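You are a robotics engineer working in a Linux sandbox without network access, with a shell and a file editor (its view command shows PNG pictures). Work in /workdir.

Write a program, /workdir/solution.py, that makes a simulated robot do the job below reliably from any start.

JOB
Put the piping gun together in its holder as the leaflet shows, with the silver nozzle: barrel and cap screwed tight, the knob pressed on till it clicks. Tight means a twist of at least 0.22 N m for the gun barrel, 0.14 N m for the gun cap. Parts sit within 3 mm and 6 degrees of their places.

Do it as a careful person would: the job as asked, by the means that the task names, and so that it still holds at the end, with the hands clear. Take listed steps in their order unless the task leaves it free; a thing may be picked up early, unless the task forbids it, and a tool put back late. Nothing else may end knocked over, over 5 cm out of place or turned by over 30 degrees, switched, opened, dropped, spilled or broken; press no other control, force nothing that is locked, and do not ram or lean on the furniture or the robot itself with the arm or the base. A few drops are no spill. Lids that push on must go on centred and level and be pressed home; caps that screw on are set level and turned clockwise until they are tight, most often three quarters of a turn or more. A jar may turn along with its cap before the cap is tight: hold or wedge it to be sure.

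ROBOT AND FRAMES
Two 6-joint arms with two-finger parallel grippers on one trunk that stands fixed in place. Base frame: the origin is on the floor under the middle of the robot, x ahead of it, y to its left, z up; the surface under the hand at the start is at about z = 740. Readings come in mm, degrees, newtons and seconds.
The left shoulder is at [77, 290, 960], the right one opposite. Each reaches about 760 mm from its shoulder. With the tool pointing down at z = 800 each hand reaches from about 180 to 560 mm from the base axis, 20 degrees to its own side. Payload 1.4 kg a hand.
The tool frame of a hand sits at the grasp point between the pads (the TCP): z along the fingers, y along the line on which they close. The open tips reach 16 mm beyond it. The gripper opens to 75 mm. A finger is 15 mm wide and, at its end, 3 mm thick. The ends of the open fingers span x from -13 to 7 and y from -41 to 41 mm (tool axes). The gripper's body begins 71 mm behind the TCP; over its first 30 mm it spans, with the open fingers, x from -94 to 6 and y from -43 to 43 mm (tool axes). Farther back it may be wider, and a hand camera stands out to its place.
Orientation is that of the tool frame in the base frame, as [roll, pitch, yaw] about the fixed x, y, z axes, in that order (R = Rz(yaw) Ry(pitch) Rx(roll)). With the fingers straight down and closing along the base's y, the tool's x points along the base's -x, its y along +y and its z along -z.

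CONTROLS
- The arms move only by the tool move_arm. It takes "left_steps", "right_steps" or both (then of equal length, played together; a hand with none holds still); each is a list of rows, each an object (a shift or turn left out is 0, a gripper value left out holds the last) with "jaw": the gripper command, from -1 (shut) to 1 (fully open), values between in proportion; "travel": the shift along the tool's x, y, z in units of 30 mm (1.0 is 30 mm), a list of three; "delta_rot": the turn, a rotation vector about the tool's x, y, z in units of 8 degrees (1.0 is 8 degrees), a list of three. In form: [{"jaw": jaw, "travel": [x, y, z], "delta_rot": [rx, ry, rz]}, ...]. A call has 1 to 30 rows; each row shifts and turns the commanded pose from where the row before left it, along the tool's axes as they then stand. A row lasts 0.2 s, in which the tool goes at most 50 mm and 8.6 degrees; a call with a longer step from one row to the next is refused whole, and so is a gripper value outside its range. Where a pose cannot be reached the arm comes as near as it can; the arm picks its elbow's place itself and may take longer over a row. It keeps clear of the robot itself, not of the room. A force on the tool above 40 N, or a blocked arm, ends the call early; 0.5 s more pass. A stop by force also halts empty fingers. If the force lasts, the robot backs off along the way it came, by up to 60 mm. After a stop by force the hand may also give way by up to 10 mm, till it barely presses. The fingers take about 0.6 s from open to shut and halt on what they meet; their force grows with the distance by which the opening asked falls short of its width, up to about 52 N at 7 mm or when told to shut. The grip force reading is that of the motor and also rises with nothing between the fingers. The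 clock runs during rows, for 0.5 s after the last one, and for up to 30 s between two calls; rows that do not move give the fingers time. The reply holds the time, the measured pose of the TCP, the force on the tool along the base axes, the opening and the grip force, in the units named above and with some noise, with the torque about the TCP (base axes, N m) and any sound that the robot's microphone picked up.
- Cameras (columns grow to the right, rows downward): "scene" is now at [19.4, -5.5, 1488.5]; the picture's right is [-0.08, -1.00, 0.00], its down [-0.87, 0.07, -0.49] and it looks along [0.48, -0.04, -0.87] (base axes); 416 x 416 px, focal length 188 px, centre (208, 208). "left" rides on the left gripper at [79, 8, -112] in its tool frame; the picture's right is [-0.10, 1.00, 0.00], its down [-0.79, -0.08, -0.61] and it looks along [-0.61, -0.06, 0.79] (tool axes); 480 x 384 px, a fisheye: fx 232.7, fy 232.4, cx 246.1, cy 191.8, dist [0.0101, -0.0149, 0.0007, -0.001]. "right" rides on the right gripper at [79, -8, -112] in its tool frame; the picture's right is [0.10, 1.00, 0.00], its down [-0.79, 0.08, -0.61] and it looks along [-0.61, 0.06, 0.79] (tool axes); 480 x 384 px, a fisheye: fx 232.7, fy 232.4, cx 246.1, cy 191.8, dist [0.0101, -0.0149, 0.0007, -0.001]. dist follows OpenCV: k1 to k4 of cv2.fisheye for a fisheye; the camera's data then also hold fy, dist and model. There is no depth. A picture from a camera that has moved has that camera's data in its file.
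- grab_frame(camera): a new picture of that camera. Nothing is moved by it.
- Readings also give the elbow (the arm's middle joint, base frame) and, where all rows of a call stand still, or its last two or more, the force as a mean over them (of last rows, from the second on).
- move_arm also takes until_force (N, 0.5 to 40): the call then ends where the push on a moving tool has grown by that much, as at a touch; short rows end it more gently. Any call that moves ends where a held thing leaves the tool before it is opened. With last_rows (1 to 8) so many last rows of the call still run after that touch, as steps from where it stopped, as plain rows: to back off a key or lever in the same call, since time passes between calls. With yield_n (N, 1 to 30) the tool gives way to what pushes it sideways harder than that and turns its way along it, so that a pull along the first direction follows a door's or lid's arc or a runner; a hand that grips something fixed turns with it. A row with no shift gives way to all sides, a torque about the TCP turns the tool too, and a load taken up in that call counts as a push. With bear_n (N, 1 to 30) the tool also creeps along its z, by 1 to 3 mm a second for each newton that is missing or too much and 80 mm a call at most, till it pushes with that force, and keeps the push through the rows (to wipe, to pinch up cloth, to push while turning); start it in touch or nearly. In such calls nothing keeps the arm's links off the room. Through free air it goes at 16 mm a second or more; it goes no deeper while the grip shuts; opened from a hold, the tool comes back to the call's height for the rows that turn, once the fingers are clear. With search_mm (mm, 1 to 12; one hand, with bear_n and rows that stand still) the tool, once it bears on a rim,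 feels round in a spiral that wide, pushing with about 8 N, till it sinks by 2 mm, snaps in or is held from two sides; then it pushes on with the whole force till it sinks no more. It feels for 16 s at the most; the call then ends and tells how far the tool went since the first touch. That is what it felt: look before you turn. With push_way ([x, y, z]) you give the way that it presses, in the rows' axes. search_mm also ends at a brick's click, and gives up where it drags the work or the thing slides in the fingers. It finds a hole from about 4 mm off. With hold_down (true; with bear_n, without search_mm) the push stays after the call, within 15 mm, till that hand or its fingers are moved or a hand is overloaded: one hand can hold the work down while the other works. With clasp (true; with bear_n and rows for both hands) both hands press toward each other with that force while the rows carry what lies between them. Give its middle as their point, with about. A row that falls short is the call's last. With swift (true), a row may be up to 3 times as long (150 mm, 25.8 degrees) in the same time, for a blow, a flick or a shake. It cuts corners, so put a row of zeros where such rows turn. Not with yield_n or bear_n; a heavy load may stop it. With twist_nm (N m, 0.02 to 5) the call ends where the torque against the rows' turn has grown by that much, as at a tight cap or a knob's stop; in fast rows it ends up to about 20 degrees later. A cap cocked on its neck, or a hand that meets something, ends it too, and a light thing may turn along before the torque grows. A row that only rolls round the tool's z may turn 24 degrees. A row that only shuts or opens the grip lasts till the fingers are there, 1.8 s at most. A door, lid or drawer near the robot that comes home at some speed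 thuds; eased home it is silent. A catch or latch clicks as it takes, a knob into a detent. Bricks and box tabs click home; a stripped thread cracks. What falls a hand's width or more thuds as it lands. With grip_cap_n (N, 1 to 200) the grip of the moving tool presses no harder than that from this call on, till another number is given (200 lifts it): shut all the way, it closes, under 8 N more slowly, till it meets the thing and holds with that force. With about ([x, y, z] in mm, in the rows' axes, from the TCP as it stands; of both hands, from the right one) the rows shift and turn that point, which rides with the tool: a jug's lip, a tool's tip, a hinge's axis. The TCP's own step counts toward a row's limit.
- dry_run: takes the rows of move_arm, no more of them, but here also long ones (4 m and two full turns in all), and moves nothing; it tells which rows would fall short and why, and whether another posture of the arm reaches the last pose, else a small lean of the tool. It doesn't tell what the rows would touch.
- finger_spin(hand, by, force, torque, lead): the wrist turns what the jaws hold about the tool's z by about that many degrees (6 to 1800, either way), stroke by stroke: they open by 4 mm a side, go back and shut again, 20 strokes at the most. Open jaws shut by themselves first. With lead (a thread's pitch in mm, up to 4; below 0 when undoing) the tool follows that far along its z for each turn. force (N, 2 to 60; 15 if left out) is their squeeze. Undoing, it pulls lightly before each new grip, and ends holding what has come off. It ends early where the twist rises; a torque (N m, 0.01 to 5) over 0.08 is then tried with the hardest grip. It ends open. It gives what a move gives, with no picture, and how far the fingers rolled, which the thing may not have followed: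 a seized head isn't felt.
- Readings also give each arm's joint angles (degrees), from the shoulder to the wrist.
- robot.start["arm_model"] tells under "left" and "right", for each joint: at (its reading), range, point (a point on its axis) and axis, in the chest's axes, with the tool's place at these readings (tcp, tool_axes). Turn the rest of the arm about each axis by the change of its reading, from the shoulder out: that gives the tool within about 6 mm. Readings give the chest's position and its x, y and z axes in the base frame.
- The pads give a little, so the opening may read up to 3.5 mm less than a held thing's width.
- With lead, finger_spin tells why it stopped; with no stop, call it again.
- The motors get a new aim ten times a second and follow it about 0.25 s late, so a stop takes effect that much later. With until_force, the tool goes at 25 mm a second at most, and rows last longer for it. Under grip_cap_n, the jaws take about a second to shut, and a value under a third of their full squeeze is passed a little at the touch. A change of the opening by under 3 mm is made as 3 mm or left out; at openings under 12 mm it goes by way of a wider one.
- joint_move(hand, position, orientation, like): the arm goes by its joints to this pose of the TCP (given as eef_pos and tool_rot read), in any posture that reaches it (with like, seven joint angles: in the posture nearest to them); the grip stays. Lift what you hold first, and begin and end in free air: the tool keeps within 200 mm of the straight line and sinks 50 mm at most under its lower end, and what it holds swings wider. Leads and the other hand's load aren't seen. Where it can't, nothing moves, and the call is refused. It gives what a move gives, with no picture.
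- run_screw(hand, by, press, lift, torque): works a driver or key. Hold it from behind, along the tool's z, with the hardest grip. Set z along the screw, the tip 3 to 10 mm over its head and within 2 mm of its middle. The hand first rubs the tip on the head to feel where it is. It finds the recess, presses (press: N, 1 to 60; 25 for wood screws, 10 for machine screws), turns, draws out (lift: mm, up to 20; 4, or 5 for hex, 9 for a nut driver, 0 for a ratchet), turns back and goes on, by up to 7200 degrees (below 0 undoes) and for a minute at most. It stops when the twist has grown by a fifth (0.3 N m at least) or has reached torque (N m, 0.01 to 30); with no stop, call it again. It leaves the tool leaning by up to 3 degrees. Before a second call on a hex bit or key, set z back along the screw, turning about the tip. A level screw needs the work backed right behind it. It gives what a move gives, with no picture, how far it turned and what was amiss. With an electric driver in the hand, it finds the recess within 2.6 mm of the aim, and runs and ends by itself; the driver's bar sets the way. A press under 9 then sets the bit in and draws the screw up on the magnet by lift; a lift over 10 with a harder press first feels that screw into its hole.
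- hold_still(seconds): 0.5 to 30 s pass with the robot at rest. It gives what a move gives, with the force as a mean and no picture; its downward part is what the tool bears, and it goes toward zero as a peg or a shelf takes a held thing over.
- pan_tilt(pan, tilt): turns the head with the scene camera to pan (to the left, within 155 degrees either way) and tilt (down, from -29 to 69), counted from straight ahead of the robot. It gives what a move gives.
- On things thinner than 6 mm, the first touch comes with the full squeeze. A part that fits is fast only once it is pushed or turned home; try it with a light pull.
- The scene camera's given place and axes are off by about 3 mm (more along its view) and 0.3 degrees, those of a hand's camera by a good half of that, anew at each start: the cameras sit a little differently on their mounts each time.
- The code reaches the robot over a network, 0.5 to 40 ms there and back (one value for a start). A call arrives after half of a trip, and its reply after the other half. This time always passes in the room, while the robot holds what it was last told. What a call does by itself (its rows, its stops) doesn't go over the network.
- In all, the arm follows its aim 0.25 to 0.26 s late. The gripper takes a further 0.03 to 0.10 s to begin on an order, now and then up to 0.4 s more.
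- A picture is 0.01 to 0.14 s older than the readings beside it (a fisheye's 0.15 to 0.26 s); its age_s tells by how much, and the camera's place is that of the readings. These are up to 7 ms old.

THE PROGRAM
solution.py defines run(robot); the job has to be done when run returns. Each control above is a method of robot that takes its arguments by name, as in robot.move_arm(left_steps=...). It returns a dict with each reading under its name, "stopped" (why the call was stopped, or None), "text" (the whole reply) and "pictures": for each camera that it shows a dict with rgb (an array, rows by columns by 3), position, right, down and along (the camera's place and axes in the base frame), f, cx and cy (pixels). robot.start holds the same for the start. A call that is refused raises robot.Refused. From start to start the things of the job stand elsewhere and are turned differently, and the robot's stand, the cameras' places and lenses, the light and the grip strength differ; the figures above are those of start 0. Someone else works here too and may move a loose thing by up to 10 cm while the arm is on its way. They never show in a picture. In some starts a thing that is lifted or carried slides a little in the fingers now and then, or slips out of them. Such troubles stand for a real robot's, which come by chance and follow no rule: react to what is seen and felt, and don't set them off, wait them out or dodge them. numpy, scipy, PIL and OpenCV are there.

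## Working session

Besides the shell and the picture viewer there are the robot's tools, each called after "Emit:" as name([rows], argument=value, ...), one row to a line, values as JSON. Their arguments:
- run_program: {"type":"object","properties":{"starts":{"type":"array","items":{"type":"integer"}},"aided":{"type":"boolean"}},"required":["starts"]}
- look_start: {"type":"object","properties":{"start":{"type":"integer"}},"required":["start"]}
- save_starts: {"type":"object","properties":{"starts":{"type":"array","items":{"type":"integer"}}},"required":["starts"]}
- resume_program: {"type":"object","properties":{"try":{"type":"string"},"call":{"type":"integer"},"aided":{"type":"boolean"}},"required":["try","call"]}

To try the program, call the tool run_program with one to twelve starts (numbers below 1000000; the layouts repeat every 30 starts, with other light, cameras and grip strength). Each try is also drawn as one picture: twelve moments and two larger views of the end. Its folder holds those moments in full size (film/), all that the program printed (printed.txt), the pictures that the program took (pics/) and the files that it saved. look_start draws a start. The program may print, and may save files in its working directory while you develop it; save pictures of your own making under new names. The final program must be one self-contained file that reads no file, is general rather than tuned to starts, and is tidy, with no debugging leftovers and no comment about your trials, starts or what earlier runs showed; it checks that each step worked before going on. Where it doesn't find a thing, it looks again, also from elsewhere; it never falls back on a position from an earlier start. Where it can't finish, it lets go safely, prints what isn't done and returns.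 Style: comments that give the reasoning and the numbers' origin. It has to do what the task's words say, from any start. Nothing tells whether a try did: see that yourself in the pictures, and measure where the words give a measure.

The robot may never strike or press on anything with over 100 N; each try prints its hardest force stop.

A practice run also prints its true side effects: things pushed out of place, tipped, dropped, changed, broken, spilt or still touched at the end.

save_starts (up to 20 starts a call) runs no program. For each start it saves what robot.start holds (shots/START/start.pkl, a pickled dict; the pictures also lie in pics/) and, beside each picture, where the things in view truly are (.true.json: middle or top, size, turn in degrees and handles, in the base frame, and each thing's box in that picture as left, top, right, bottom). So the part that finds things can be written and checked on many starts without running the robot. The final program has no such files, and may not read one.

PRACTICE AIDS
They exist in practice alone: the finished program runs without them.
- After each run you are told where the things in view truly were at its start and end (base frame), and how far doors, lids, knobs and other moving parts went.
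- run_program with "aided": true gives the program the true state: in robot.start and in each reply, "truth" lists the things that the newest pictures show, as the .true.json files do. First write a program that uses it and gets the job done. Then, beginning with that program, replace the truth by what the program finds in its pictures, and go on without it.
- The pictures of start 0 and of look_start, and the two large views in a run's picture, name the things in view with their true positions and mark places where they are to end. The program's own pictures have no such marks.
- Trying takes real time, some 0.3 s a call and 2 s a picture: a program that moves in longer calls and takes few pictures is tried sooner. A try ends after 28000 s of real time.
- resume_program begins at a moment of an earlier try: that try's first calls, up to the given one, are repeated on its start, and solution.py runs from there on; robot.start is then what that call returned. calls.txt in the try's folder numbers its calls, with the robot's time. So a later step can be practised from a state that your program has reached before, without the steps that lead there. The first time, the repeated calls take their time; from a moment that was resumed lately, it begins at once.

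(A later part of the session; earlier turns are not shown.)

```bash
cd /workdir && sed -n 1740,2139p solution.py
```

```text
                grip = Grip(arm, raised[cost.argmin()], hold, width)
                options.append((-cost.min() - penalty - rank, grip))
            merit, found = best(options)
            if merit > -np.inf:
                yield -merit + abs(pitch - 20) / 35, found

    def approaches(self, arm, name, held):
        """Tool poses that hold the part at rest on the gun, and what it costs to get there."""
        part = PARTS[name]
        tools = self.home(part.rest) @ spins(name) @ inverse(held)
        cost = self.bench.costs(arm, tools, part.clear + 20 - part.rest, opening(name, 7),
                                ("holder", name, *self.done))
        # The fingers may come close to the gun, but must not land on it before the part is in.
        balls = finger_balls(part.width)
        gaps = self.bench.distances(carry(shift(0, 0, part.slack) @ tools, balls[:, :3]))
        lands = np.any([gaps[other] < balls[:, 3] for other in ("holder", *self.done)], (0, 2))
        return tools, np.where(lands, np.inf, cost)

    def direct_grip(self, name, pose, least=2):
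        """The grip that best takes a part from this pose to the gun, or None."""
        options = [(-cost - self.approaches(grip.arm, name, inverse(grip.tool) @ pose)[1].min(), grip)
                   for cost, grip in self.grips(name, pose, PITCHES, PARTS[name].holds, least)]
        return best([(-np.inf, None)] + options)[1]

    def parkings(self, arm, name, held, drop=0):
        """Poses on the table to which this grip can take the part, or to within drop; the best first."""
        ways = [(way, is_lying(way) + 9 * is_upturned(way)) for way in resting_poses(name, 30)
                if name != "nozzle" or way[2, 2] < .7]                       # its tip is no stand
        # Between its camera and its body the hand cannot quite turn an upturned part on to its side.
        ways += [(way, 4) for way in toppling_poses(name)]
        options = []
        for spot, (way, penalty) in product(self.bench.free_spots(name, (400, 170 * arm.side)), ways):
            poses = shift(*spot, 0) @ way @ turn(2, np.arange(0, 360, 10))
            poses = poses[(poses @ inverse(held))[:, 2, 2] < -.45]
            if len(poses):
                tools = shift(0, 0, drop) @ poses @ inverse(held)
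                cost = self.bench.costs(arm, tools, 45 - drop, opening(name), (name, "table"))
                cost += 6 * np.abs(tools[:, 2, 1]) + penalty
                options.append((-cost.min(), poses[cost.argmin()]))
        return [pose for merit, pose in ranked(options)[:12] if merit > -np.inf]

    def choose_grip(self, name):
        """A grip that takes the part to the gun, or else one that lays it down in a better way, or None.

        The hand's outline is drawn some 4 mm too wide, which is given up where nothing else will do.
        """
        pose, holds, spare = self.places[name], PARTS[name].holds + PARTS[name].lifts, None
        for least in (2, -4):
            grip = self.direct_grip(name, pose, least)
            if grip:
                return grip
            for _, grip in ranked((-cost, grip) for cost, grip in
                                  self.grips(name, pose, range(-165, 181, 15), holds, least))[:16]:
                poses = self.parkings(grip.arm, name, inverse(grip.tool) @ pose)
                if any(is_upturned(pose) > is_upturned(parked) or self.direct_grip(name, parked)
                       for parked in poses):
                    return grip
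                if poses and not spare:
                    spare = grip
        return spare

    def in_the_way(self, name):
        """The loose part without which this one could be taken, or None."""
        here = middle_of(name, self.places[name])
        loose = [other for other in self.places if other not in ("holder", name, *self.done)]
        for other in sorted(loose, key=lambda other: norm(middle_of(other, self.places[other]) - here))[:2]:
            pose = self.places.pop(other)
            helps = self.choose_grip(name)
            self.places[other] = pose
            if helps and self.choose_grip(other):
                return other

    def plan_nudge(self, name):
        """The arm, its pose with shut fingers behind a part, and the way that gives the part most room."""
        middle, body = middle_of(name, self.places[name]), carry(self.places[name], skin(name)[::20])
        options = [(-np.inf, None, None, None)]
        for way in turn(2, np.arange(0, 360, 15))[:, :3, 0]:
            slid = body + np.linspace(0, NUDGE - 15, 6)[:, None, None] * way
            gaps = self.bench.gaps(slid, name).min(1)
            if gaps.min() < gaps[0] - 3 or not on_map(self.bench.open_cells, middle + 2 * NUDGE * way):
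                continue
            behind = (*(middle + way * (((body - middle) @ way).min() - 15))[:2], TABLE + 7)
            for arm in self.arms:
                tools = self.viewpoints(arm, behind, ((2, 0, 16), 0), 60, tilt=15, pitches=(-40, 30))
                cost = np.max([self.bench.costs(arm, shift(k * NUDGE * way) @ tools, 45, 0, ("table", name))
                               for k in (0, .5, 1)] + [self.bench.costs(arm, tools, 45, 0, ("table",))], 0)
                options.append((gaps[-1] / 5 - cost.min(), arm, tools[cost.argmin()], way))
        return best(options)[1:]

    # ---- picking and placing

    def make_room(self, name):
        """For a part that no grip takes: lays aside another one, or else pushes it out of its corner."""
        other = self.in_the_way(name)
        if other and self.inspect(other):
            return self.put_down(self.pick(other))
        arm, tool, way = self.plan_nudge(name)
        if arm:
            self.travel(arm, shift(0, 0, 45) @ tool, 0)
            arm.slide(shift(0, 0, 8) @ tool)
            arm.settle(tool, within=2, height=2)
            arm.push(NUDGE * way, rows=15)
            arm.push(-10 * way)
            arm.rise(45)

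    def pick(self, name):
        part, grip = PARTS[name], self.choose_grip(name)
        if not grip:
            self.make_room(name)
            raise Trouble(f"the {name} was where no grip takes it")
        arm, tool = grip.arm, grip.tool
        hold = Z * carry(inverse(self.places[name]) @ tool, PINCH)
        self.travel(arm, shift(0, 0, 45) @ tool, grip.width)
        # It may be moved while the hand is on its way, so it is measured again at the last moment,
        # unless something blocks the view, as the robot's slab does close by.
        for height in (18, 0):
            picture, before = arm.look(), self.places[name]
            fits = [self.fit_at_rest(picture, name, before, reach) for reach in (0, 6)]
            fit = max(fits, key=lambda fit: fit.score)
            if fit.score > part.proof:
                self.places[name] = fit.pose
                tool = shift(carry(fit.pose, hold) - carry(before, hold)) @ tool
            elif self.bench.view_gap(picture.pose[:3, 3], middle_of(name, before), name) > 5:
                raise Trouble(f"the {name} is no longer there")
            if height:                       # slowly, for in a tight spot a finger may graze something
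                arm.slide(shift(0, 0, height) @ tool, speed=7)
        arm.push(arm.miss(tool, PINCH) * (.8, .8, 1) + Z, rows=4)
        arm.settle(tool, within=1, height=1.2)
        span = width_at(name, grip.hold)
        arm.close(SQUEEZE if span == part.width else CONE_SQUEEZE)
        if not arm.spans(span):
            raise Trouble(f"the fingers have not got the {name}")
        held = inverse(arm.tool) @ self.places.pop(name)
        arm.holds, arm.span = name, span
        arm.taken = arm.held = shift(-Y * carry(held, hold)[1]) @ held     # the fingers centre it
        self.lift(arm)
        self.measure_load(arm, arm.look())
        return arm

    def lift(self, arm):
        """Takes the hand up, and with it a load that is on the gun till that is clear."""
        on_gun = arm.holds and self.off_axis(arm.load) < 15
        arm.rise(max(10, TABLE + PARTS[arm.holds].clear + 20 - arm.load[2, 3]) if on_gun else 45)

    def let_go(self, arm):
        name = arm.holds
        arm.open(opening(name, 7))
        self.places[name], arm.holds = arm.load, None
        arm.rise(45)

    def put_down(self, arm):
        name = arm.holds
        poses = self.parkings(arm, name, arm.held) + self.parkings(arm, name, arm.held, drop=10)
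        if not poses:
            raise Trouble(f"there is no place to put the {name} down")
        pose = next((pose for pose in poses if self.direct_grip(name, pose)), poses[0])
        self.travel(arm, shift(0, 0, 45) @ pose @ inverse(arm.held))
        self.measure_load(arm, arm.look())
        arm.slide(shift(0, 0, 10) @ pose @ inverse(arm.held))
        arm.sink(pose @ inverse(arm.held), PINCH, np.inf, 2)
        self.let_go(arm)

    def tool_for(self, arm, z):
        """The tool's pose that has the held part on the gun's axis, with the least turn."""
        spin = heading((inverse(self.home(z)) @ arm.load)[:3, 0])
        if arm.holds == "collar":
            spin -= wrap(spin, 60)
        return self.home(z) @ turn(2, spin) @ inverse(arm.held)

    def take_aim(self, arm, z):
        """One picture gives both the holder and the held part, so the arm's own errors drop out."""
        for _ in range(2):
            arm.slide(self.tool_for(arm, z))
            before, picture = arm.load, arm.look()
            self.check_on_holder(arm, picture)
            self.measure_load(arm, picture)
            if norm((arm.load - before)[:2, 3]) < 2.5:
                return

    def hover(self, arm, tool):
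        """Stops 4 mm short of the collar: fingers that open on its rim catch in its mouth and lift it."""
        balls, tools = finger_balls(arm.span), shift(np.outer(np.arange(15), Z)) @ tool
        room = (self.bench.distances(carry(tools, balls[:, :3]))["collar"] - balls[:, 3]).min(1)
        tool = tools[np.minimum(room, 4).argmax()]
        arm.settle(tool, within=.8, height=1.5)
        return norm(arm.miss(tool, PINCH)[:2]) < 1.5         # the mouth's chamfer catches nearly 3 mm

    def lower(self, arm, tool):
        """Lowers the held part on to the gun; tells whether it went in as far as that pose."""
        if arm.holds == "nozzle":
            return self.hover(arm, tool)
        part, foot = PARTS[arm.holds], arm.held[:3, 3]
        for radius in (0, 2.5, 5):
            if radius:
                arm.rub(radius)
                arm.relax()
            if arm.sink(tool, foot, part.entry - part.rest - 3, 3.5) < part.slack:
                return True
            if norm(arm.miss(tool, foot)[:2]) > 4:           # it is not on the rim but beside it
                break
        return False

    def put_on(self, arm):
        name, part = arm.holds, PARTS[arm.holds]
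        for either in self.arms:             # only a click from now on tells that this part is home
            either.heard = ""
        tools, cost = self.approaches(arm, name, arm.held)
        if cost.min() == np.inf:
            self.put_down(arm)
            raise Trouble(f"the {name} has to be taken anew")
        self.travel(arm, shift(0, 0, part.clear + 20 - part.rest) @ tools[cost.argmin()])
        self.take_aim(arm, part.clear + 14)
        # If it lands on a rim, it is tried again a little off: the chamfers catch about 1.5 mm.
        # The camera is less sure of how far ahead the part is than of how far aside.
        facing = turn(2, heading(self.home(0)[:3, 3] - carry(arm.tool, arm.model.mount[:3, 3])))
        for ahead, aside in ((0, 0), (0, 0), (1.8, 0), (-1.8, 0), (0, 1.4), (0, -1.4), (3.5, 0), (-3.5, 0)):
            self.take_aim(arm, part.entry + 8)
            if self.lower(arm, shift(carry(facing, (ahead, aside, 0))) @ self.tool_for(arm, part.rest)):
                self.let_go(arm)
                return
            arm.relax()
            arm.rise(max(0, TABLE + part.entry + 8 - arm.load[2, 3]))
        arm.rise(part.clear + 12 - part.entry)
        self.put_down(arm)
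        raise Trouble(f"the {name} does not go in")

    # ---- fastening

    def plan_stroke(self, name):
        """The arm, its poses 7.5 degrees apart round a part on the gun, and the one to come down to.

        A part that screws wants the longest easy turn. The knob wants the least lean: its 18 N bend
        the wrist by a third of the lean, and from 12 degrees on the arm counts as blocked.
        """
        options, hold = [], {"barrel": 76, "cap": 11.5, "knob": 15}[name]
        for arm in self.arms:
            azimuth = heading(self.places["holder"][:3, 3] - SHOULDER * [1, arm.side, 1])
            for pitch in (15, 25, 35, 45):
                tools = (shift(self.home(PARTS[name].seat)[:3, 3])
                         @ turn(2, azimuth - np.arange(-90, 91, 7.5)) @ pinch(hold, pitch))
                cost = self.bench.costs(arm, tools, 8, opening(name), (name, *self.done))
                above = self.bench.costs(arm, tools, 40, opening(name), (name, *self.done))
                labels, count = ndimage.label(cost < 4)
                for run in (labels == k + 1 for k in range(count)):
                    if above[run].min() < np.inf:
                        gain = run.sum() - pitch / 6 if PARTS[name].twist else -pitch / 2
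                        options.append((gain - above[run].min() - is_parked(arm),
                                        arm, tools[run], above[run].argmin()))
        if not options:
            raise Trouble(f"no hand reaches the {name} on the gun")
        return best(options)[1:]

    def twist(self, arm):
        """N m against a clockwise turn: the lesser of what the motors and what their lag tell.

        Turning freely they show 0.07 N m and 0.7 degrees; a degree more takes 0.155 N m or over.
        """
        lever = (arm.tool - self.places["holder"])[:3, 3] / 1000
        felt = (arm.reading("wrist_torque") + np.cross(lever, arm.reading("contact_force")))[2]
        lag = wrap(heading(arm.tool[:3, 1]) - heading(arm.model.tool(arm.aim)[:3, 1]))
        return min(felt - .07, .155 * (lag - .7))

    def swing_round(self, start, first, last):
        """Poses from one clockwise angle about the gun's axis to another, a row apart."""
        axis = shift(self.places["holder"][:3, 3])
        angles = np.linspace(first, last, int(abs(last - first) / 7.6) + 2)[1:]
        return axis @ turn(2, -angles) @ inverse(axis) @ start

    def stroke(self, arm, name, start, sweep, step, squeeze, limit):
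        """Grips and turns a part until the sweep ends or the twist passes the limit, and lets go."""
        arm.settle(start, within=1.5, height=2.5, tries=3)
        arm.close(squeeze)
        if not arm.spans(PARTS[name].width):
            raise Trouble(f"the fingers have not got the {name}")
        angle = twist = 0
        while angle < sweep and twist < limit:
            # The hand follows the thread down and bears on it with 2 N, so that it takes.
            drop, ahead = arm.miss(start, PINCH)[2] + TRAIL, min(sweep, angle + step)
            arm.follow(shift(0, 0, -drop) @ self.swing_round(start, angle, ahead), arm.give(-2 * Z, PINCH))
            angle, twist = ahead, self.twist(arm)
        arm.open(opening(name, 8))
        return angle, twist

    def screw(self, arm, name, tools, middle):
        """Runs it down with a grip so light that the pads slip at the stop, then tightens it slowly."""
        part, sweep = PARTS[name], 7.5 * (len(tools) - 1)
        angle, left, snug = 7.5 * middle, 1.5 * 360 * (part.rest - part.seat) / THREAD_LEAD, False
        while left > 0:
            arm.follow(self.swing_round(tools[0], angle, 0))
            if snug:
                angle, twist = self.stroke(arm, name, tools[0], min(sweep, 50), 2, 45, part.twist)
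            else:
                angle, twist = self.stroke(arm, name, tools[0], sweep, 15, 18, .12)
            if snug and twist >= part.twist:
                arm.follow(self.swing_round(tools[0], angle, 7.5 * middle))
                return
            left, snug = left - angle, twist >= .12
        raise Trouble(f"the {name}'s thread does not take")

    def press(self, arm, tool):
        """Pushes the knob down the rod, 2 N harder each time, until it is heard to click."""
        arm.settle(tool, within=1, height=1.5)
        arm.close(200)
        start = arm.q
        for force in range(4, 31, 2):
            arm.play([start + arm.give(-force * Z, PINCH)] * 2)
            if any(sound in either.heard for sound in ("snap", "click") for either in self.arms):
                arm.open(opening("knob", 8))
                return
        raise Trouble("the knob does not click")

    def fasten(self, name):
        arm, tools, middle = self.plan_stroke(name)
        self.travel(arm, shift(0, 0, 40) @ tools[middle], opening(name))
        self.check_on_holder(arm, arm.look())
        arm.slide(tools[middle])
        if name == "knob":
            self.press(arm, tools[middle])
        else:
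            self.screw(arm, name, tools, middle)
        arm.rise(40)
        return arm

    # ---- the steps in their order

    def recover(self, name):
        """After a trouble: lets go of a load that is lost or already in, and takes the hands up."""
        for arm in self.arms:
            if not is_parked(arm):
                arm.mishaps.append(arm.q)
                if arm.holds:
                    arm.play([arm.q] * 3)
                    is_in = self.off_axis(arm.load) < 3 and arm.load[2, 3] < TABLE + PARTS[name].rest + 1
                    if is_in or not arm.spans(arm.span):
                        self.places[arm.holds], arm.holds = arm.load, None
                if not arm.holds:
                    arm.open(max(opening(name), arm.width + 12))
                self.lift(arm)
                if arm.holds not in (None, name):
                    self.put_down(arm)

    def add(self, name):
        part = PARTS[name]
        loose = part.seat + 2.5 if name == "nozzle" else part.rest + 4
        arm = next((arm for arm in self.arms if arm.holds), None)
        # An earlier attempt may have left it on the gun.
        if arm or not (self.is_near_gun(name) and self.confirm(name, loose)):
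            if not arm:
                self.find(name)
                arm = self.pick(name)
            self.put_on(arm)
            if not self.confirm(name, loose, arm):
                raise Trouble(f"the {name} does not sit on the gun")
        if part.twist or name == "knob":
            if not self.confirm(name, part.seat + 2.5, self.fasten(name)):
                raise Trouble(f"the {name} is not home")
        self.places[name] = self.home(part.seat)
        self.done.append(name)

    def assemble(self):
        self.first_survey()
        for arm in self.arms:
            self.calibrate(arm)
        for name in PARTS:
            for attempt in range(10):
                try:
                    if attempt:
                        self.recover(name)
                    self.add(name)
                    print(f"The {name} is in place.")
                    break
                except (Trouble, self.robot.Refused) as trouble:
                    print(f"Trouble: {trouble}.")
            else:
                raise Trouble(f"the {name} could not be fitted")

    def withdraw(self):
        for name in self.missing()[:1]:
            with suppress(Trouble, self.robot.Refused):
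                self.recover(name)
        for arm in self.arms:
            try:
                if arm.holds:
                    self.put_down(arm)
            except (Trouble, self.robot.Refused):        # then straight down, on whatever is there
                arm.sink(shift(0, 0, TABLE - arm.load[2, 3]) @ arm.tool, PINCH, np.inf, 2)
                self.let_go(arm)
        for arm in self.arms:
            self.park(arm)


def run(robot):
    job = Job(robot)
    for step in (job.assemble, job.withdraw):
        try:
            step()
        except Exception as trouble:         # whatever ends the job, the hands are to get clear
            print(f"Stopped: {trouble}.")
    left = job.missing()
    print(f"Not done: {', '.join(left)}." if left else "The piping gun is put together.")
```

Emit:
run_program(starts=[386,387,388,389,390,391,392,393,394,395,396,397])

```text
start 386: the program ran to its end; ended at 837 s after 636 calls; force stops 0; side effects: none; picture: runs/061_start386/film.png
truly, at the start (base frame, mm): gun collar middle [643.0, 148.0, 752.0], turned -5.0 degrees; round nozzle middle [280.0, 181.0, 757.0], turned 162.0 degrees; gun plunger middle [529.0, -128.0, 807.0], turned 102.0 degrees; dose sleeve middle [361.0, -156.0, 751.0], turned -57.0 degrees; gun barrel middle [576.0, 50.0, 760.0], turned -85.0 degrees; gun cap middle [267.0, -259.0, 749.0], turned 107.0 degrees; gun knob middle [271.0, -10.0, 752.0], turned 20.0 degrees; mill crank middle [340.0, 440.0, 749.0], turned 0.0 degrees; thumb nut middle [330.0, 525.0, 748.0], turned -90.0 degrees; thumb nut middle [330.0, 585.0, 748.0], turned -90.0 degrees; long shaft roller middle [453.0, 482.0, 770.0], turned 16.0 degrees; roller rest middle [495.0, 505.0,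 747.0], turned -90.0 degrees; star nozzle middle [425.0, 104.0, 762.0], turned -90.0 degrees; short shaft roller middle [537.0, 505.0, 770.0], turned 1.0 degrees; nozzle block middle [425.0, 140.0, 750.0], turned -90.0 degrees
truly, at the end (base frame, mm): gun collar middle [435.0, -50.0, 802.0], turned -32.0 degrees; round nozzle middle [435.0, -50.0, 778.0], turned 177.0 degrees; gun plunger middle [435.0, -51.0, 865.0], turned 121.0 degrees; dose sleeve middle [435.0, -50.0, 902.0], turned -45.0 degrees; gun barrel middle [435.0, -50.0, 840.0], turned -170.0 degrees; gun cap middle [435.0, -50.0, 882.0], turned 67.0 degrees; gun knob middle [435.0, -51.0, 935.0], turned -21.0 degrees; thumb nut middle [330.0, 525.0, 748.0], turned -90.0 degrees; thumb nut middle [330.0, 585.0, 748.0], turned -90.0 degrees; mill crank middle [340.0, 440.0, 749.0], turned 0.0 degrees; long shaft roller middle [453.0, 482.0, 770.0], turned 16.0 degrees; roller rest middle [495.0, 505.0, 747.0], turned -90.0 degrees; short shaft roller middle [537.0, 505.0, 770.0], turned 1.0 degrees
The collar is in place.
The nozzle is in place.
The barrel is in place.
The plunger is in place.
The cap is in place.
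The sleeve is in place.
The knob is in place.
The piping gun is put together.

start 387: the program ran to its end; ended at 845 s after 638 calls; force stops 0; side effects: none; picture: runs/061_start387/film.png
truly, at the start (base frame, mm): gun collar middle [556.0, 63.0, 752.0], turned -143.0 degrees; round nozzle middle [292.0, -37.0, 757.0], turned -178.0 degrees; gun plunger middle [270.0, -141.0, 807.0], turned 73.0 degrees; dose sleeve middle [615.0, -295.0, 751.0], turned -176.0 degrees; gun barrel middle [568.0, -57.0, 760.0], turned -83.0 degrees; gun cap middle [513.0, -153.0, 749.0], turned 21.0 degrees; gun knob middle [374.0, -229.0, 752.0], turned 141.0 degrees; star nozzle middle [425.0, 104.0, 762.0], turned -90.0 degrees; nozzle block middle [425.0, 140.0, 750.0], turned -90.0 degrees
truly, at the end (base frame, mm): gun collar middle [435.0, -50.0, 802.0], turned 148.0 degrees; round nozzle middle [434.0, -51.0, 778.0], turned 163.0 degrees; gun plunger middle [434.0, -50.0, 865.0], turned 73.0 degrees; dose sleeve middle [435.0, -50.0, 902.0], turned -135.0 degrees; gun barrel middle [435.0, -50.0, 840.0], turned -174.0 degrees; gun cap middle [435.0, -50.0, 882.0], turned 30.0 degrees; gun knob middle [434.0, -50.0, 935.0], turned 171.0 degrees; thumb nut middle [330.0, 525.0, 748.0], turned -90.0 degrees; mill crank middle [340.0, 440.0, 749.0], turned 0.0 degrees; thumb nut middle [330.0, 585.0, 748.0], turned -90.0 degrees; long shaft roller middle [453.0, 482.0, 770.0], turned 16.0 degrees; roller rest middle [495.0, 505.0, 747.0], turned -90.0 degrees; short shaft roller middle [537.0, 505.0, 770.0], turned 1.0 degrees
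The collar is in place.
The nozzle is in place.
The barrel is in place.
The plunger is in place.
The cap is in place.
The sleeve is in place.
The knob is in place.
The piping gun is put together.

start 388: the program ran to its end; ended at 855 s after 652 calls; force stops 0; side effects: none; picture: runs/061_start388/film.png
truly, at the start (base frame, mm): gun collar middle [269.0, -77.0, 752.0], turned 138.0 degrees; round nozzle middle [345.0, -41.0, 757.0], turned -8.0 degrees; gun plunger middle [396.0, -402.0, 807.0], turned 6.0 degrees; dose sleeve middle [382.0, -334.0, 751.0], turned 83.0 degrees; gun barrel middle [462.0, 23.0, 760.0], turned 84.0 degrees; gun cap middle [433.0, -209.0, 749.0], turned -121.0 degrees; gun knob middle [288.0, -266.0, 752.0], turned 22.0 degrees; star nozzle middle [375.0, 54.0, 762.0], turned -90.0 degrees; nozzle block middle [375.0, 90.0, 750.0], turned -90.0 degrees; leaflet middle [653.0, -105.0, 873.0], turned -97.0 degrees
truly, at the end (base frame, mm): gun collar middle [385.0, -100.0, 802.0], turned 88.0 degrees; gun plunger middle [384.0, -100.0, 865.0], turned 54.0 degrees; dose sleeve middle [385.0, -100.0, 902.0], turned 127.0 degrees; gun barrel middle [385.0, -100.0, 840.0], turned 106.0 degrees; gun cap middle [385.0, -100.0, 882.0], turned -93.0 degrees; gun knob middle [384.0, -100.0, 935.0], turned 2.0 degrees; thumb nut middle [280.0, 535.0, 748.0], turned -90.0 degrees; thumb nut middle [280.0, 475.0, 748.0], turned -90.0 degrees; mill crank middle [290.0, 390.0, 749.0], turned 0.0 degrees; long shaft roller middle [403.0, 432.0, 770.0], turned 16.0 degrees; roller rest middle [445.0, 455.0, 747.0], turned -90.0 degrees; short shaft roller middle [487.0, 455.0, 770.0], turned 1.0 degrees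; flour drawer middle [315.0, 820.0, 761.0], turned -90.0 degrees
The collar is in place.
The nozzle is in place.
The barrel is in place.
The plunger is in place.
The cap is in place.
The sleeve is in place.
The knob is in place.
The piping gun is put together.

start 389: the program ran to its end; ended at 839 s after 633 calls; force stops 0; side effects: none; picture: runs/061_start389/film.png
truly, at the start (base frame, mm): gun collar middle [227.0, 260.0, 752.0], turned 168.0 degrees; round nozzle middle [269.0, 63.0, 757.0], turned 25.0 degrees; gun plunger middle [260.0, 172.0, 807.0], turned -2.0 degrees; dose sleeve middle [559.0, 140.0, 751.0], turned 56.0 degrees; gun barrel middle [457.0, 24.0, 760.0], turned -99.0 degrees; gun cap middle [448.0, -89.0, 749.0], turned 115.0 degrees; gun knob middle [519.0, -64.0, 752.0], turned -170.0 degrees; star nozzle middle [375.0, 254.0, 762.0], turned -90.0 degrees; nozzle block middle [375.0, 290.0, 750.0], turned -90.0 degrees; mill crank middle [290.0, 590.0, 749.0], turned 0.0 degrees
truly, at the end (base frame, mm): gun collar middle [385.0, 100.0, 802.0], turned 148.0 degrees; dose sleeve middle [385.0, 100.0, 902.0], turned 28.0 degrees; gun barrel middle [385.0, 100.0, 840.0], turned 98.0 degrees; gun cap middle [385.0, 100.0, 882.0], turned 103.0 degrees; gun knob middle [384.0, 100.0, 935.0], turned -179.0 degrees; mill crank middle [290.0, 590.0, 749.0], turned 0.0 degrees; thumb nut middle [280.0, 675.0, 748.0], turned -90.0 degrees; long shaft roller middle [403.0, 632.0, 770.0], turned 16.0 degrees; thumb nut middle [280.0, 735.0, 748.0], turned -90.0 degrees; nozzle block middle [375.0, 290.0, 750.0], turned -90.0 degrees; star nozzle middle [375.0, 254.0, 762.0], turned -90.0 degrees; roller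 rest middle [445.0, 655.0, 747.0], turned -90.0 degrees; short shaft roller middle [487.0, 655.0, 770.0], turned 1.0 degrees
The collar is in place.
The nozzle is in place.
The barrel is in place.
The plunger is in place.
The cap is in place.
The sleeve is in place.
The knob is in place.
The piping gun is put together.

start 390: the program ran to its end; ended at 860 s after 648 calls; force stops 0; side effects: none; picture: runs/061_start390/film.png
truly, at the start (base frame, mm): gun collar middle [531.0, 153.0, 752.0], turned -13.0 degrees; round nozzle middle [599.0, 1.0, 757.0], turned -54.0 degrees; gun plunger middle [312.0, -96.0, 807.0], turned -128.0 degrees; dose sleeve middle [398.0, -134.0, 751.0], turned -141.0 degrees; gun barrel middle [290.0, 85.0, 760.0], turned -85.0 degrees; gun cap middle [374.0, -243.0, 749.0], turned 12.0 degrees; gun knob middle [538.0, -53.0, 752.0], turned -97.0 degrees; star nozzle middle [425.0, 154.0, 762.0], turned -90.0 degrees; nozzle block middle [425.0, 190.0, 750.0], turned -90.0 degrees; mill crank middle [340.0, 490.0, 749.0], turned 0.0 degrees
truly, at the end (base frame, mm): gun collar middle [435.0, 0.0, 802.0], turned -32.0 degrees; gun plunger middle [435.0, 0.0, 865.0], turned -127.0 degrees; dose sleeve middle [435.0, 0.0, 902.0], turned -120.0 degrees; gun barrel middle [435.0, 0.0, 840.0], turned 125.0 degrees; gun cap middle [435.0, 0.0, 882.0], turned 41.0 degrees; gun knob middle [435.0, 0.0, 935.0], turned -86.0 degrees; thumb nut middle [330.0, 575.0, 748.0], turned -90.0 degrees; mill crank middle [340.0, 490.0, 749.0], turned 0.0 degrees; thumb nut middle [330.0, 635.0, 748.0], turned -90.0 degrees; long shaft roller middle [453.0, 532.0, 770.0], turned 16.0 degrees; roller rest middle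 [495.0, 555.0, 747.0], turned -90.0 degrees; short shaft roller middle [537.0, 555.0, 770.0], turned 1.0 degrees
The collar is in place.
The nozzle is in place.
The barrel is in place.
The plunger is in place.
The cap is in place.
The sleeve is in place.
The knob is in place.
The piping gun is put together.

start 391: the program ran to its end; ended at 843 s after 642 calls; force stops 0; side effects: none; picture: runs/061_start391/film.png
truly, at the start (base frame, mm): gun collar middle [217.0, 272.0, 752.0], turned 170.0 degrees; round nozzle middle [509.0, -22.0, 757.0], turned 4.0 degrees; gun plunger middle [281.0, -94.0, 807.0], turned -115.0 degrees; dose sleeve middle [270.0, -40.0, 751.0], turned 147.0 degrees; gun barrel middle [463.0, -158.0, 760.0], turned 36.0 degrees; gun cap middle [344.0, -234.0, 749.0], turned 108.0 degrees; gun knob middle [289.0, 146.0, 752.0], turned -38.0 degrees; star nozzle middle [375.0, 204.0, 762.0], turned -90.0 degrees; nozzle block middle [375.0, 240.0, 750.0], turned -90.0 degrees; leaflet middle [697.0, 108.0, 873.0], turned -90.0 degrees; mill crank middle [290.0, 540.0, 749.0], turned 0.0 degrees
truly, at the end (base frame, mm): gun collar middle [385.0, 50.0, 802.0], turned 148.0 degrees; dose sleeve middle [385.0, 49.0, 902.0], turned 137.0 degrees; gun barrel middle [385.0, 50.0, 840.0], turned -76.0 degrees; gun cap middle [385.0, 50.0, 882.0], turned 146.0 degrees; gun knob middle [385.0, 50.0, 935.0], turned -28.0 degrees; mill crank middle [290.0, 540.0, 749.0], turned 0.0 degrees; thumb nut middle [280.0, 625.0, 748.0], turned -90.0 degrees; long shaft roller middle [403.0, 582.0, 770.0], turned 16.0 degrees; thumb nut middle [280.0, 685.0, 748.0], turned -90.0 degrees; roller rest middle [445.0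, 605.0, 747.0], turned -90.0 degrees; short shaft roller middle [487.0, 605.0, 770.0], turned 1.0 degrees; nozzle block middle [375.0, 240.0, 750.0], turned -90.0 degrees; star nozzle middle [375.0, 204.0, 762.0], turned -90.0 degrees
The collar is in place.
The nozzle is in place.
The barrel is in place.
The plunger is in place.
The cap is in place.
The sleeve is in place.
The knob is in place.
The piping gun is put together.

start 392: the program ran to its end; ended at 855 s after 650 calls; force stops 0; side effects: none; picture: runs/061_start392/film.png
truly, at the start (base frame, mm): gun collar middle [373.0, -8.0, 752.0], turned 73.0 degrees; round nozzle middle [576.0, 298.0, 757.0], turned -15.0 degrees; gun plunger middle [437.0, -147.0, 807.0], turned 70.0 degrees; dose sleeve middle [283.0, -126.0, 751.0], turned -35.0 degrees; gun barrel middle [360.0, 206.0, 760.0], turned -125.0 degrees; gun cap middle [573.0, 93.0, 749.0], turned -10.0 degrees; gun knob middle [370.0, -184.0, 752.0], turned -70.0 degrees; star nozzle middle [475.0, 154.0, 762.0], turned -90.0 degrees; nozzle block middle [475.0, 190.0, 750.0], turned -90.0 degrees
truly, at the end (base frame, mm): gun collar middle [485.0, 0.0, 802.0], turned 28.0 degrees; gun plunger middle [485.0, 1.0, 865.0], turned 89.0 degrees; dose sleeve middle [485.0, 0.0, 902.0], turned -57.0 degrees; gun barrel middle [485.0, 0.0, 840.0], turned 125.0 degrees; gun cap middle [485.0, 0.0, 882.0], turned -51.0 degrees; gun knob middle [485.0, 1.0, 935.0], turned -50.0 degrees; thumb nut middle [380.0, 575.0, 748.0], turned -90.0 degrees; mill crank middle [390.0, 490.0, 749.0], turned 0.0 degrees; thumb nut middle [380.0, 635.0, 748.0], turned -90.0 degrees; long shaft roller middle [503.0, 532.0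, 770.0], turned 16.0 degrees; roller rest middle [545.0, 555.0, 747.0], turned -90.0 degrees; short shaft roller middle [587.0, 555.0, 770.0], turned 1.0 degrees
The collar is in place.
The nozzle is in place.
The barrel is in place.
The plunger is in place.
The cap is in place.
The sleeve is in place.
The knob is in place.
The piping gun is put together.

start 393: the program ran to its end; ended at 901 s after 672 calls; force stops 0; side effects: none; picture: runs/061_start393/film.png
truly, at the start (base frame, mm): gun collar middle [289.0, 327.0, 752.0], turned -89.0 degrees; round nozzle middle [257.0, -18.0, 757.0], turned -74.0 degrees; gun plunger middle [463.0, -245.0, 807.0], turned 172.0 degrees; dose sleeve middle [222.0, -92.0, 751.0], turned 59.0 degrees; gun barrel middle [529.0, 105.0, 760.0], turned 64.0 degrees; gun cap middle [402.0, -128.0, 749.0], turned -121.0 degrees; gun knob middle [280.0, 187.0, 752.0], turned 20.0 degrees; star nozzle middle [375.0, 204.0, 762.0], turned -90.0 degrees; nozzle block middle [375.0, 240.0, 750.0], turned -90.0 degrees; mill crank middle [290.0, 540.0, 749.0], turned 0.0 degrees; long shaft roller middle [403.0, 582.0, 770.0], turned 16.0 degrees; thumb nut middle [280.0, 625.0, 748.0], turned -90.0 degrees; roller rest middle [445.0, 605.0, 747.0], turned -90.0 degrees; short shaft roller middle [487.0, 605.0, 770.0], turned 1.0 degrees
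truly, at the end (base frame, mm): gun collar middle [385.0, 50.0, 802.0], turned -92.0 degrees; dose sleeve middle [385.0, 50.0, 902.0], turned 140.0 degrees; gun barrel middle [385.0, 50.0, 840.0], turned -131.0 degrees; gun cap middle [385.0, 50.0, 882.0], turned -91.0 degrees; gun knob middle [385.0, 50.0, 935.0], turned 40.0 degrees; mill crank middle [290.0, 540.0, 749.0], turned 0.0 degrees; thumb nut middle [280.0, 625.0, 748.0], turned -90.0 degrees; long shaft roller middle [403.0, 582.0, 770.0], turned 16.0 degrees; thumb nut middle [280.0, 685.0, 748.0], turned -90.0 degrees; roller rest middle [445.0, 605.0, 747.0], turned -90.0 degrees; short shaft roller middle [487.0, 605.0, 770.0], turned 1.0 degrees; nozzle block middle [375.0, 240.0, 750.0], turned -90.0 degrees; star nozzle middle [375.0, 204.0, 762.0], turned -90.0 degrees
Trouble: stopped in row 4 (left hand): the held thing left the tool; the commanded pose is now the measured one.
The collar is in place.
The nozzle is in place.
The barrel is in place.
The plunger is in place.
The cap is in place.
The sleeve is in place.
The knob is in place.
The piping gun is put together.

start 394: the program ran to its end; ended at 885 s after 662 calls; force stops 0; side effects: none; picture: runs/061_start394/film.png
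truly, at the start (base frame, mm): gun collar middle [294.0, 83.0, 752.0], turned -58.0 degrees; round nozzle middle [525.0, 166.0, 757.0], turned -180.0 degrees; gun plunger middle [583.0, 40.0, 807.0], turned 57.0 degrees; dose sleeve middle [365.0, 102.0, 751.0], turned -136.0 degrees; gun barrel middle [399.0, -90.0, 760.0], turned -151.0 degrees; gun cap middle [542.0, -197.0, 749.0], turned 71.0 degrees; gun knob middle [311.0, -234.0, 752.0], turned -17.0 degrees; mill crank middle [340.0, 540.0, 749.0], turned 0.0 degrees; thumb nut middle [330.0, 625.0, 748.0], turned -90.0 degrees; long shaft roller middle [453.0, 582.0, 770.0], turned 16.0 degrees; thumb nut middle [330.0, 685.0, 748.0], turned -90.0 degrees; nozzle block middle [425.0, 240.0, 750.0], turned -90.0 degrees; star nozzle middle [425.0, 204.0, 762.0], turned -90.0 degrees; roller rest middle [495.0, 605.0, 747.0], turned -90.0 degrees; short shaft roller middle [537.0, 605.0, 770.0], turned 1.0 degrees
truly, at the end (base frame, mm): gun collar middle [435.0, 50.0, 802.0], turned -32.0 degrees; dose sleeve middle [435.0, 50.0, 902.0], turned -136.0 degrees; gun barrel middle [435.0, 50.0, 840.0], turned 122.0 degrees; gun cap middle [435.0, 50.0, 882.0], turned 108.0 degrees; gun knob middle [435.0, 50.0, 935.0], turned -18.0 degrees; mill crank middle [340.0, 540.0, 749.0], turned 0.0 degrees; thumb nut middle [330.0, 625.0, 748.0], turned -90.0 degrees; thumb nut middle [330.0, 685.0, 748.0], turned -90.0 degrees; long shaft roller middle [453.0, 582.0, 770.0], turned 16.0 degrees; roller rest middle [495.0, 605.0, 747.0], turned -90.0 degrees; short shaft roller middle [537.0, 605.0, 770.0], turned 1.0 degrees; nozzle block middle [425.0, 240.0, 750.0], turned -90.0 degrees; star nozzle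 middle [425.0, 204.0, 762.0], turned -90.0 degrees
The collar is in place.
The nozzle is in place.
The barrel is in place.
The plunger is in place.
The cap is in place.
The sleeve is in place.
The knob is in place.
The piping gun is put together.

start 395: the program ran to its end; ended at 918 s after 684 calls; force stops 0; side effects: none; picture: runs/061_start395/film.png
truly, at the start (base frame, mm): gun collar middle [473.0, 388.0, 752.0], turned 59.0 degrees; round nozzle middle [256.0, 192.0, 757.0], turned -68.0 degrees; gun plunger middle [524.0, 190.0, 807.0], turned -43.0 degrees; dose sleeve middle [507.0, -225.0, 751.0], turned -170.0 degrees; gun barrel middle [418.0, -23.0, 760.0], turned 22.0 degrees; gun cap middle [502.0, -72.0, 749.0], turned -131.0 degrees; gun knob middle [520.0, 109.0, 752.0], turned 130.0 degrees; nozzle block middle [375.0, 240.0, 750.0], turned -90.0 degrees; star nozzle middle [375.0, 204.0, 762.0], turned -90.0 degrees; mill crank middle [290.0, 540.0, 749.0], turned 0.0 degrees; long shaft roller middle [403.0, 582.0, 770.0], turned 16.0 degrees; thumb nut middle [280.0, 625.0, 748.0], turned -90.0 degrees; roller rest middle [445.0, 605.0, 747.0], turned -90.0 degrees; short shaft roller middle [487.0, 605.0, 770.0], turned 1.0 degrees; thumb nut middle [280.0, 685.0, 748.0], turned -90.0 degrees
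truly, at the end (base frame, mm): gun collar middle [385.0, 50.0, 802.0], turned -32.0 degrees; dose sleeve middle [385.0, 50.0, 902.0], turned -130.0 degrees; gun barrel middle [385.0, 50.0, 840.0], turned 140.0 degrees; gun cap middle [385.0, 50.0, 882.0], turned -112.0 degrees; gun knob middle [385.0, 51.0, 935.0], turned 93.0 degrees; mill crank middle [290.0, 540.0, 749.0], turned 0.0 degrees; thumb nut middle [280.0, 625.0, 748.0], turned -90.0 degrees; long shaft roller middle [403.0, 582.0, 770.0], turned 16.0 degrees; thumb nut middle [280.0, 685.0, 748.0], turned -90.0 degrees; roller rest middle [445.0, 605.0, 747.0], turned -90.0 degrees; short shaft roller middle [487.0, 605.0, 770.0], turned 1.0 degrees; nozzle block middle [375.0, 240.0, 750.0], turned -90.0 degrees; star nozzle middle [375.0, 204.0, 762.0], turned -90.0 degrees
The collar is in place.
The nozzle is in place.
Trouble: the barrel has to be taken anew.
The barrel is in place.
The plunger is in place.
The cap is in place.
The sleeve is in place.
The knob is in place.
The piping gun is put together.

start 396: the program ran to its end; ended at 887 s after 664 calls; force stops 0; side effects: none; picture: runs/061_start396/film.png
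truly, at the start (base frame, mm): gun collar middle [259.0, 166.0, 752.0], turned -59.0 degrees; round nozzle middle [587.0, 93.0, 757.0], turned 11.0 degrees; gun plunger middle [296.0, -152.0, 807.0], turned 18.0 degrees; dose sleeve middle [408.0, -85.0, 751.0], turned -145.0 degrees; gun barrel middle [565.0, -37.0, 760.0], turned 59.0 degrees; gun cap middle [526.0, -134.0, 749.0], turned 13.0 degrees; gun knob middle [261.0, 25.0, 752.0], turned 96.0 degrees; star nozzle middle [425.0, 154.0, 762.0], turned -90.0 degrees; nozzle block middle [425.0, 190.0, 750.0], turned -90.0 degrees; mill crank middle [340.0, 490.0, 749.0], turned 0.0 degrees
truly, at the end (base frame, mm): gun collar middle [435.0, 0.0, 802.0], turned -32.0 degrees; gun plunger middle [435.0, 1.0, 865.0], turned 26.0 degrees; dose sleeve middle [435.0, 1.0, 902.0], turned -144.0 degrees; gun barrel middle [435.0, 0.0, 840.0], turned 138.0 degrees; gun cap middle [435.0, 0.0, 882.0], turned 32.0 degrees; gun knob middle [435.0, 1.0, 935.0], turned 124.0 degrees; thumb nut middle [330.0, 575.0, 748.0], turned -90.0 degrees; mill crank middle [340.0, 490.0, 749.0], turned 0.0 degrees; thumb nut middle [330.0, 635.0, 748.0], turned -90.0 degrees; long shaft roller middle [453.0, 532.0, 770.0], turned 16.0 degrees; roller rest middle [495.0, 555.0, 747.0], turned -90.0 degrees; short shaft roller middle [537.0, 555.0, 770.0], turned 1.0 degrees
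The collar is in place.
The nozzle is in place.
The barrel is in place.
The plunger is in place.
The cap is in place.
The sleeve is in place.
The knob is in place.
The piping gun is put together.

start 397: the program ran to its end; ended at 888 s after 679 calls; force stops 0; side effects: none; picture: runs/061_start397/film.png
truly, at the start (base frame, mm): gun collar middle [226.0, 4.0, 752.0], turned 164.0 degrees; round nozzle middle [237.0, -82.0, 757.0], turned 139.0 degrees; gun plunger middle [546.0, -50.0, 807.0], turned -179.0 degrees; dose sleeve middle [528.0, -148.0, 751.0], turned 116.0 degrees; gun barrel middle [444.0, -11.0, 760.0], turned 101.0 degrees; gun cap middle [432.0, -193.0, 749.0], turned 106.0 degrees; gun knob middle [562.0, -248.0, 752.0], turned 5.0 degrees; star nozzle middle [375.0, 104.0, 762.0], turned -90.0 degrees; nozzle block middle [375.0, 140.0, 750.0], turned -90.0 degrees; mill crank middle [290.0, 440.0, 749.0], turned 0.0 degrees
truly, at the end (base frame, mm): gun collar middle [385.0, -50.0, 802.0], turned -152.0 degrees; round nozzle middle [384.0, -50.0, 778.0], turned 100.0 degrees; gun plunger middle [385.0, -49.0, 865.0], turned -172.0 degrees; dose sleeve middle [385.0, -50.0, 902.0], turned 161.0 degrees; gun barrel middle [385.0, -50.0, 840.0], turned -133.0 degrees; gun cap middle [385.0, -50.0, 882.0], turned 125.0 degrees; gun knob middle [385.0, -49.0, 935.0], turned 14.0 degrees; thumb nut middle [280.0, 525.0, 748.0], turned -90.0 degrees; mill crank middle [290.0, 440.0, 749.0], turned 0.0 degrees; thumb nut middle [280.0, 585.0, 748.0], turned -90.0 degrees; long shaft roller middle [403.0, 482.0, 770.0], turned 16.0 degrees; roller rest middle [445.0, 505.0, 747.0], turned -90.0 degrees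; short shaft roller middle [487.0, 505.0, 770.0], turned 1.0 degrees
The collar is in place.
The nozzle is in place.
The barrel is in place.
The plunger is in place.
The cap is in place.
Trouble: the sleeve is no longer there.
The sleeve is in place.
The knob is in place.
The piping gun is put together.
```

View /workdir/runs/061_start393/film.png

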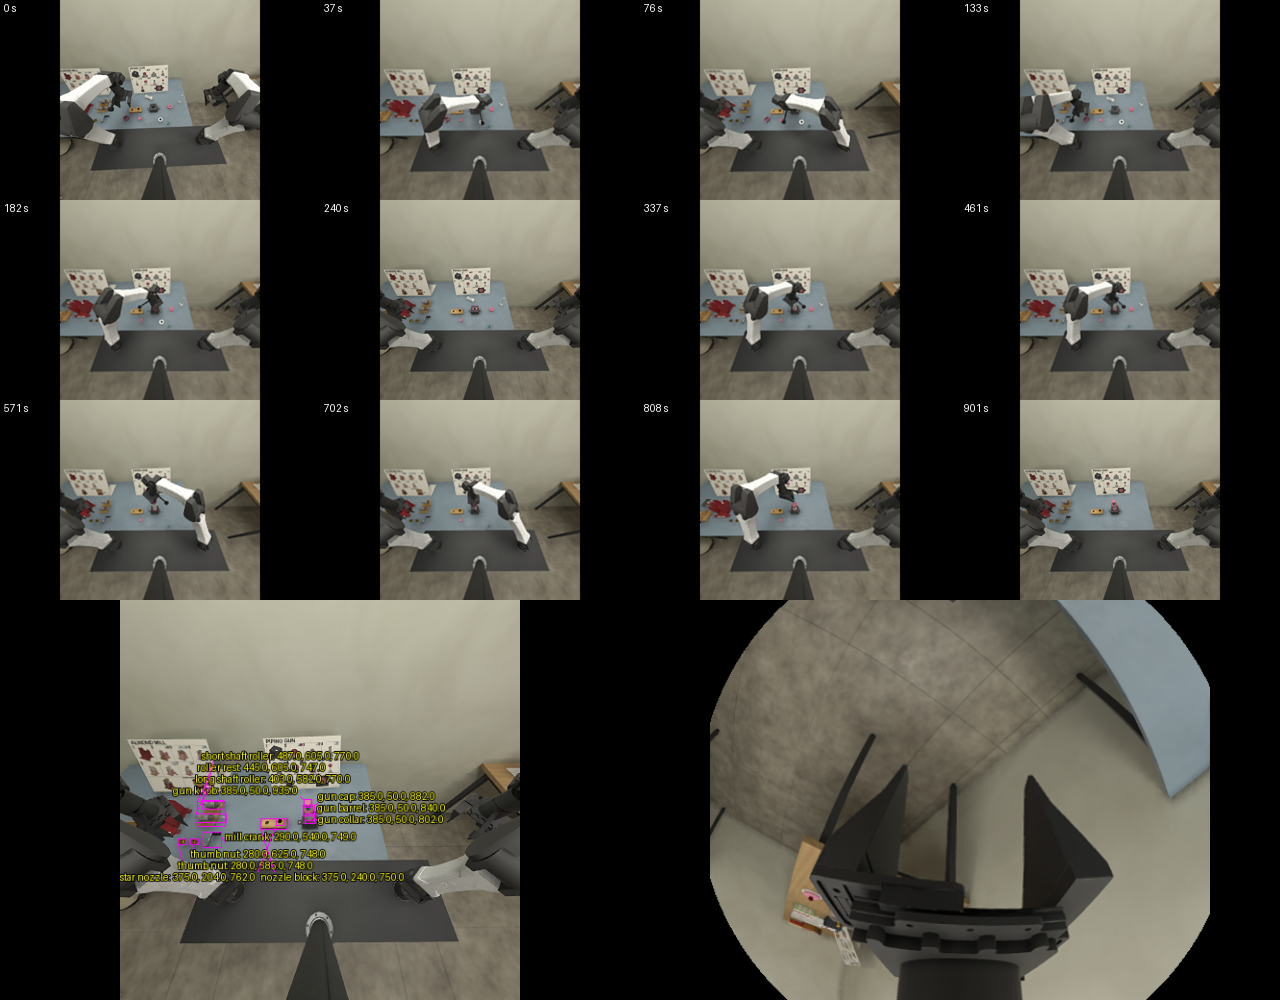

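View /workdir/runs/061_start395/film.png

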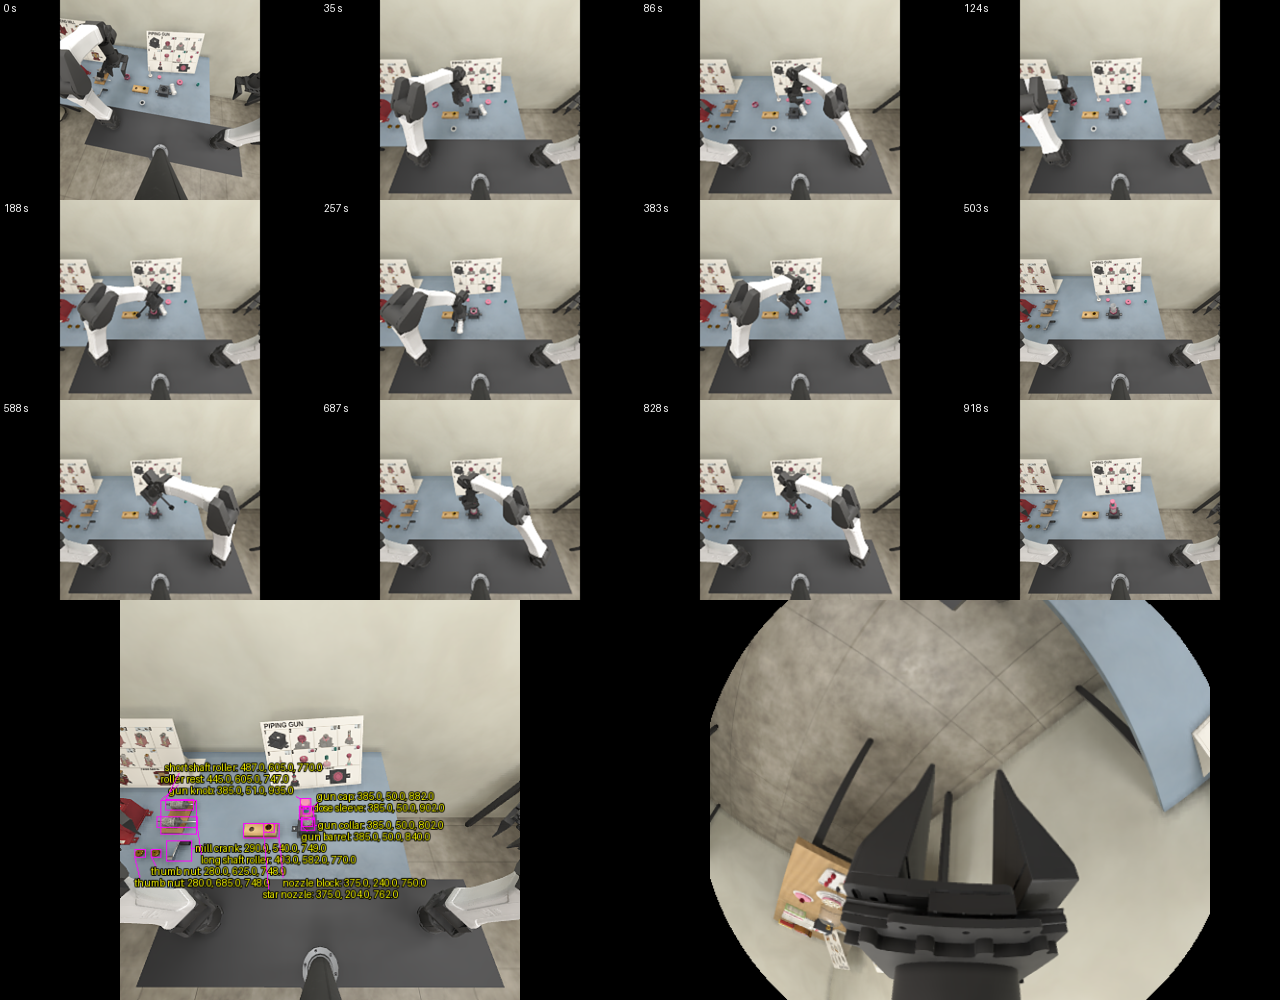

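```bash
cd /workdir && cp solution.py /tmp/final_v2.py && cp -r src /tmp/src_v2final && ls runs/061_start393 runs/061_start393/film | head -40; ls runs/061_start393/pics | wc -l; head -5 runs/061_start393/calls.txt | cut -c1-300
```

```text
runs/061_start393:
calls.txt
film
film.png
pics
printed.txt
solution.py

runs/061_start393/film:
00_0s.png
01_37s.png
02_76s.png
03_133s.png
04_182s.png
05_240s.png
06_337s.png
07_461s.png
08_571s.png
09_702s.png
10_808s.png
11_901s.png
164
1 0.7 s joint_move
2 3.5 s move_arm
3 4.2 s joint_move
4 6.9 s move_arm
5 8.0 s pan_tilt
```

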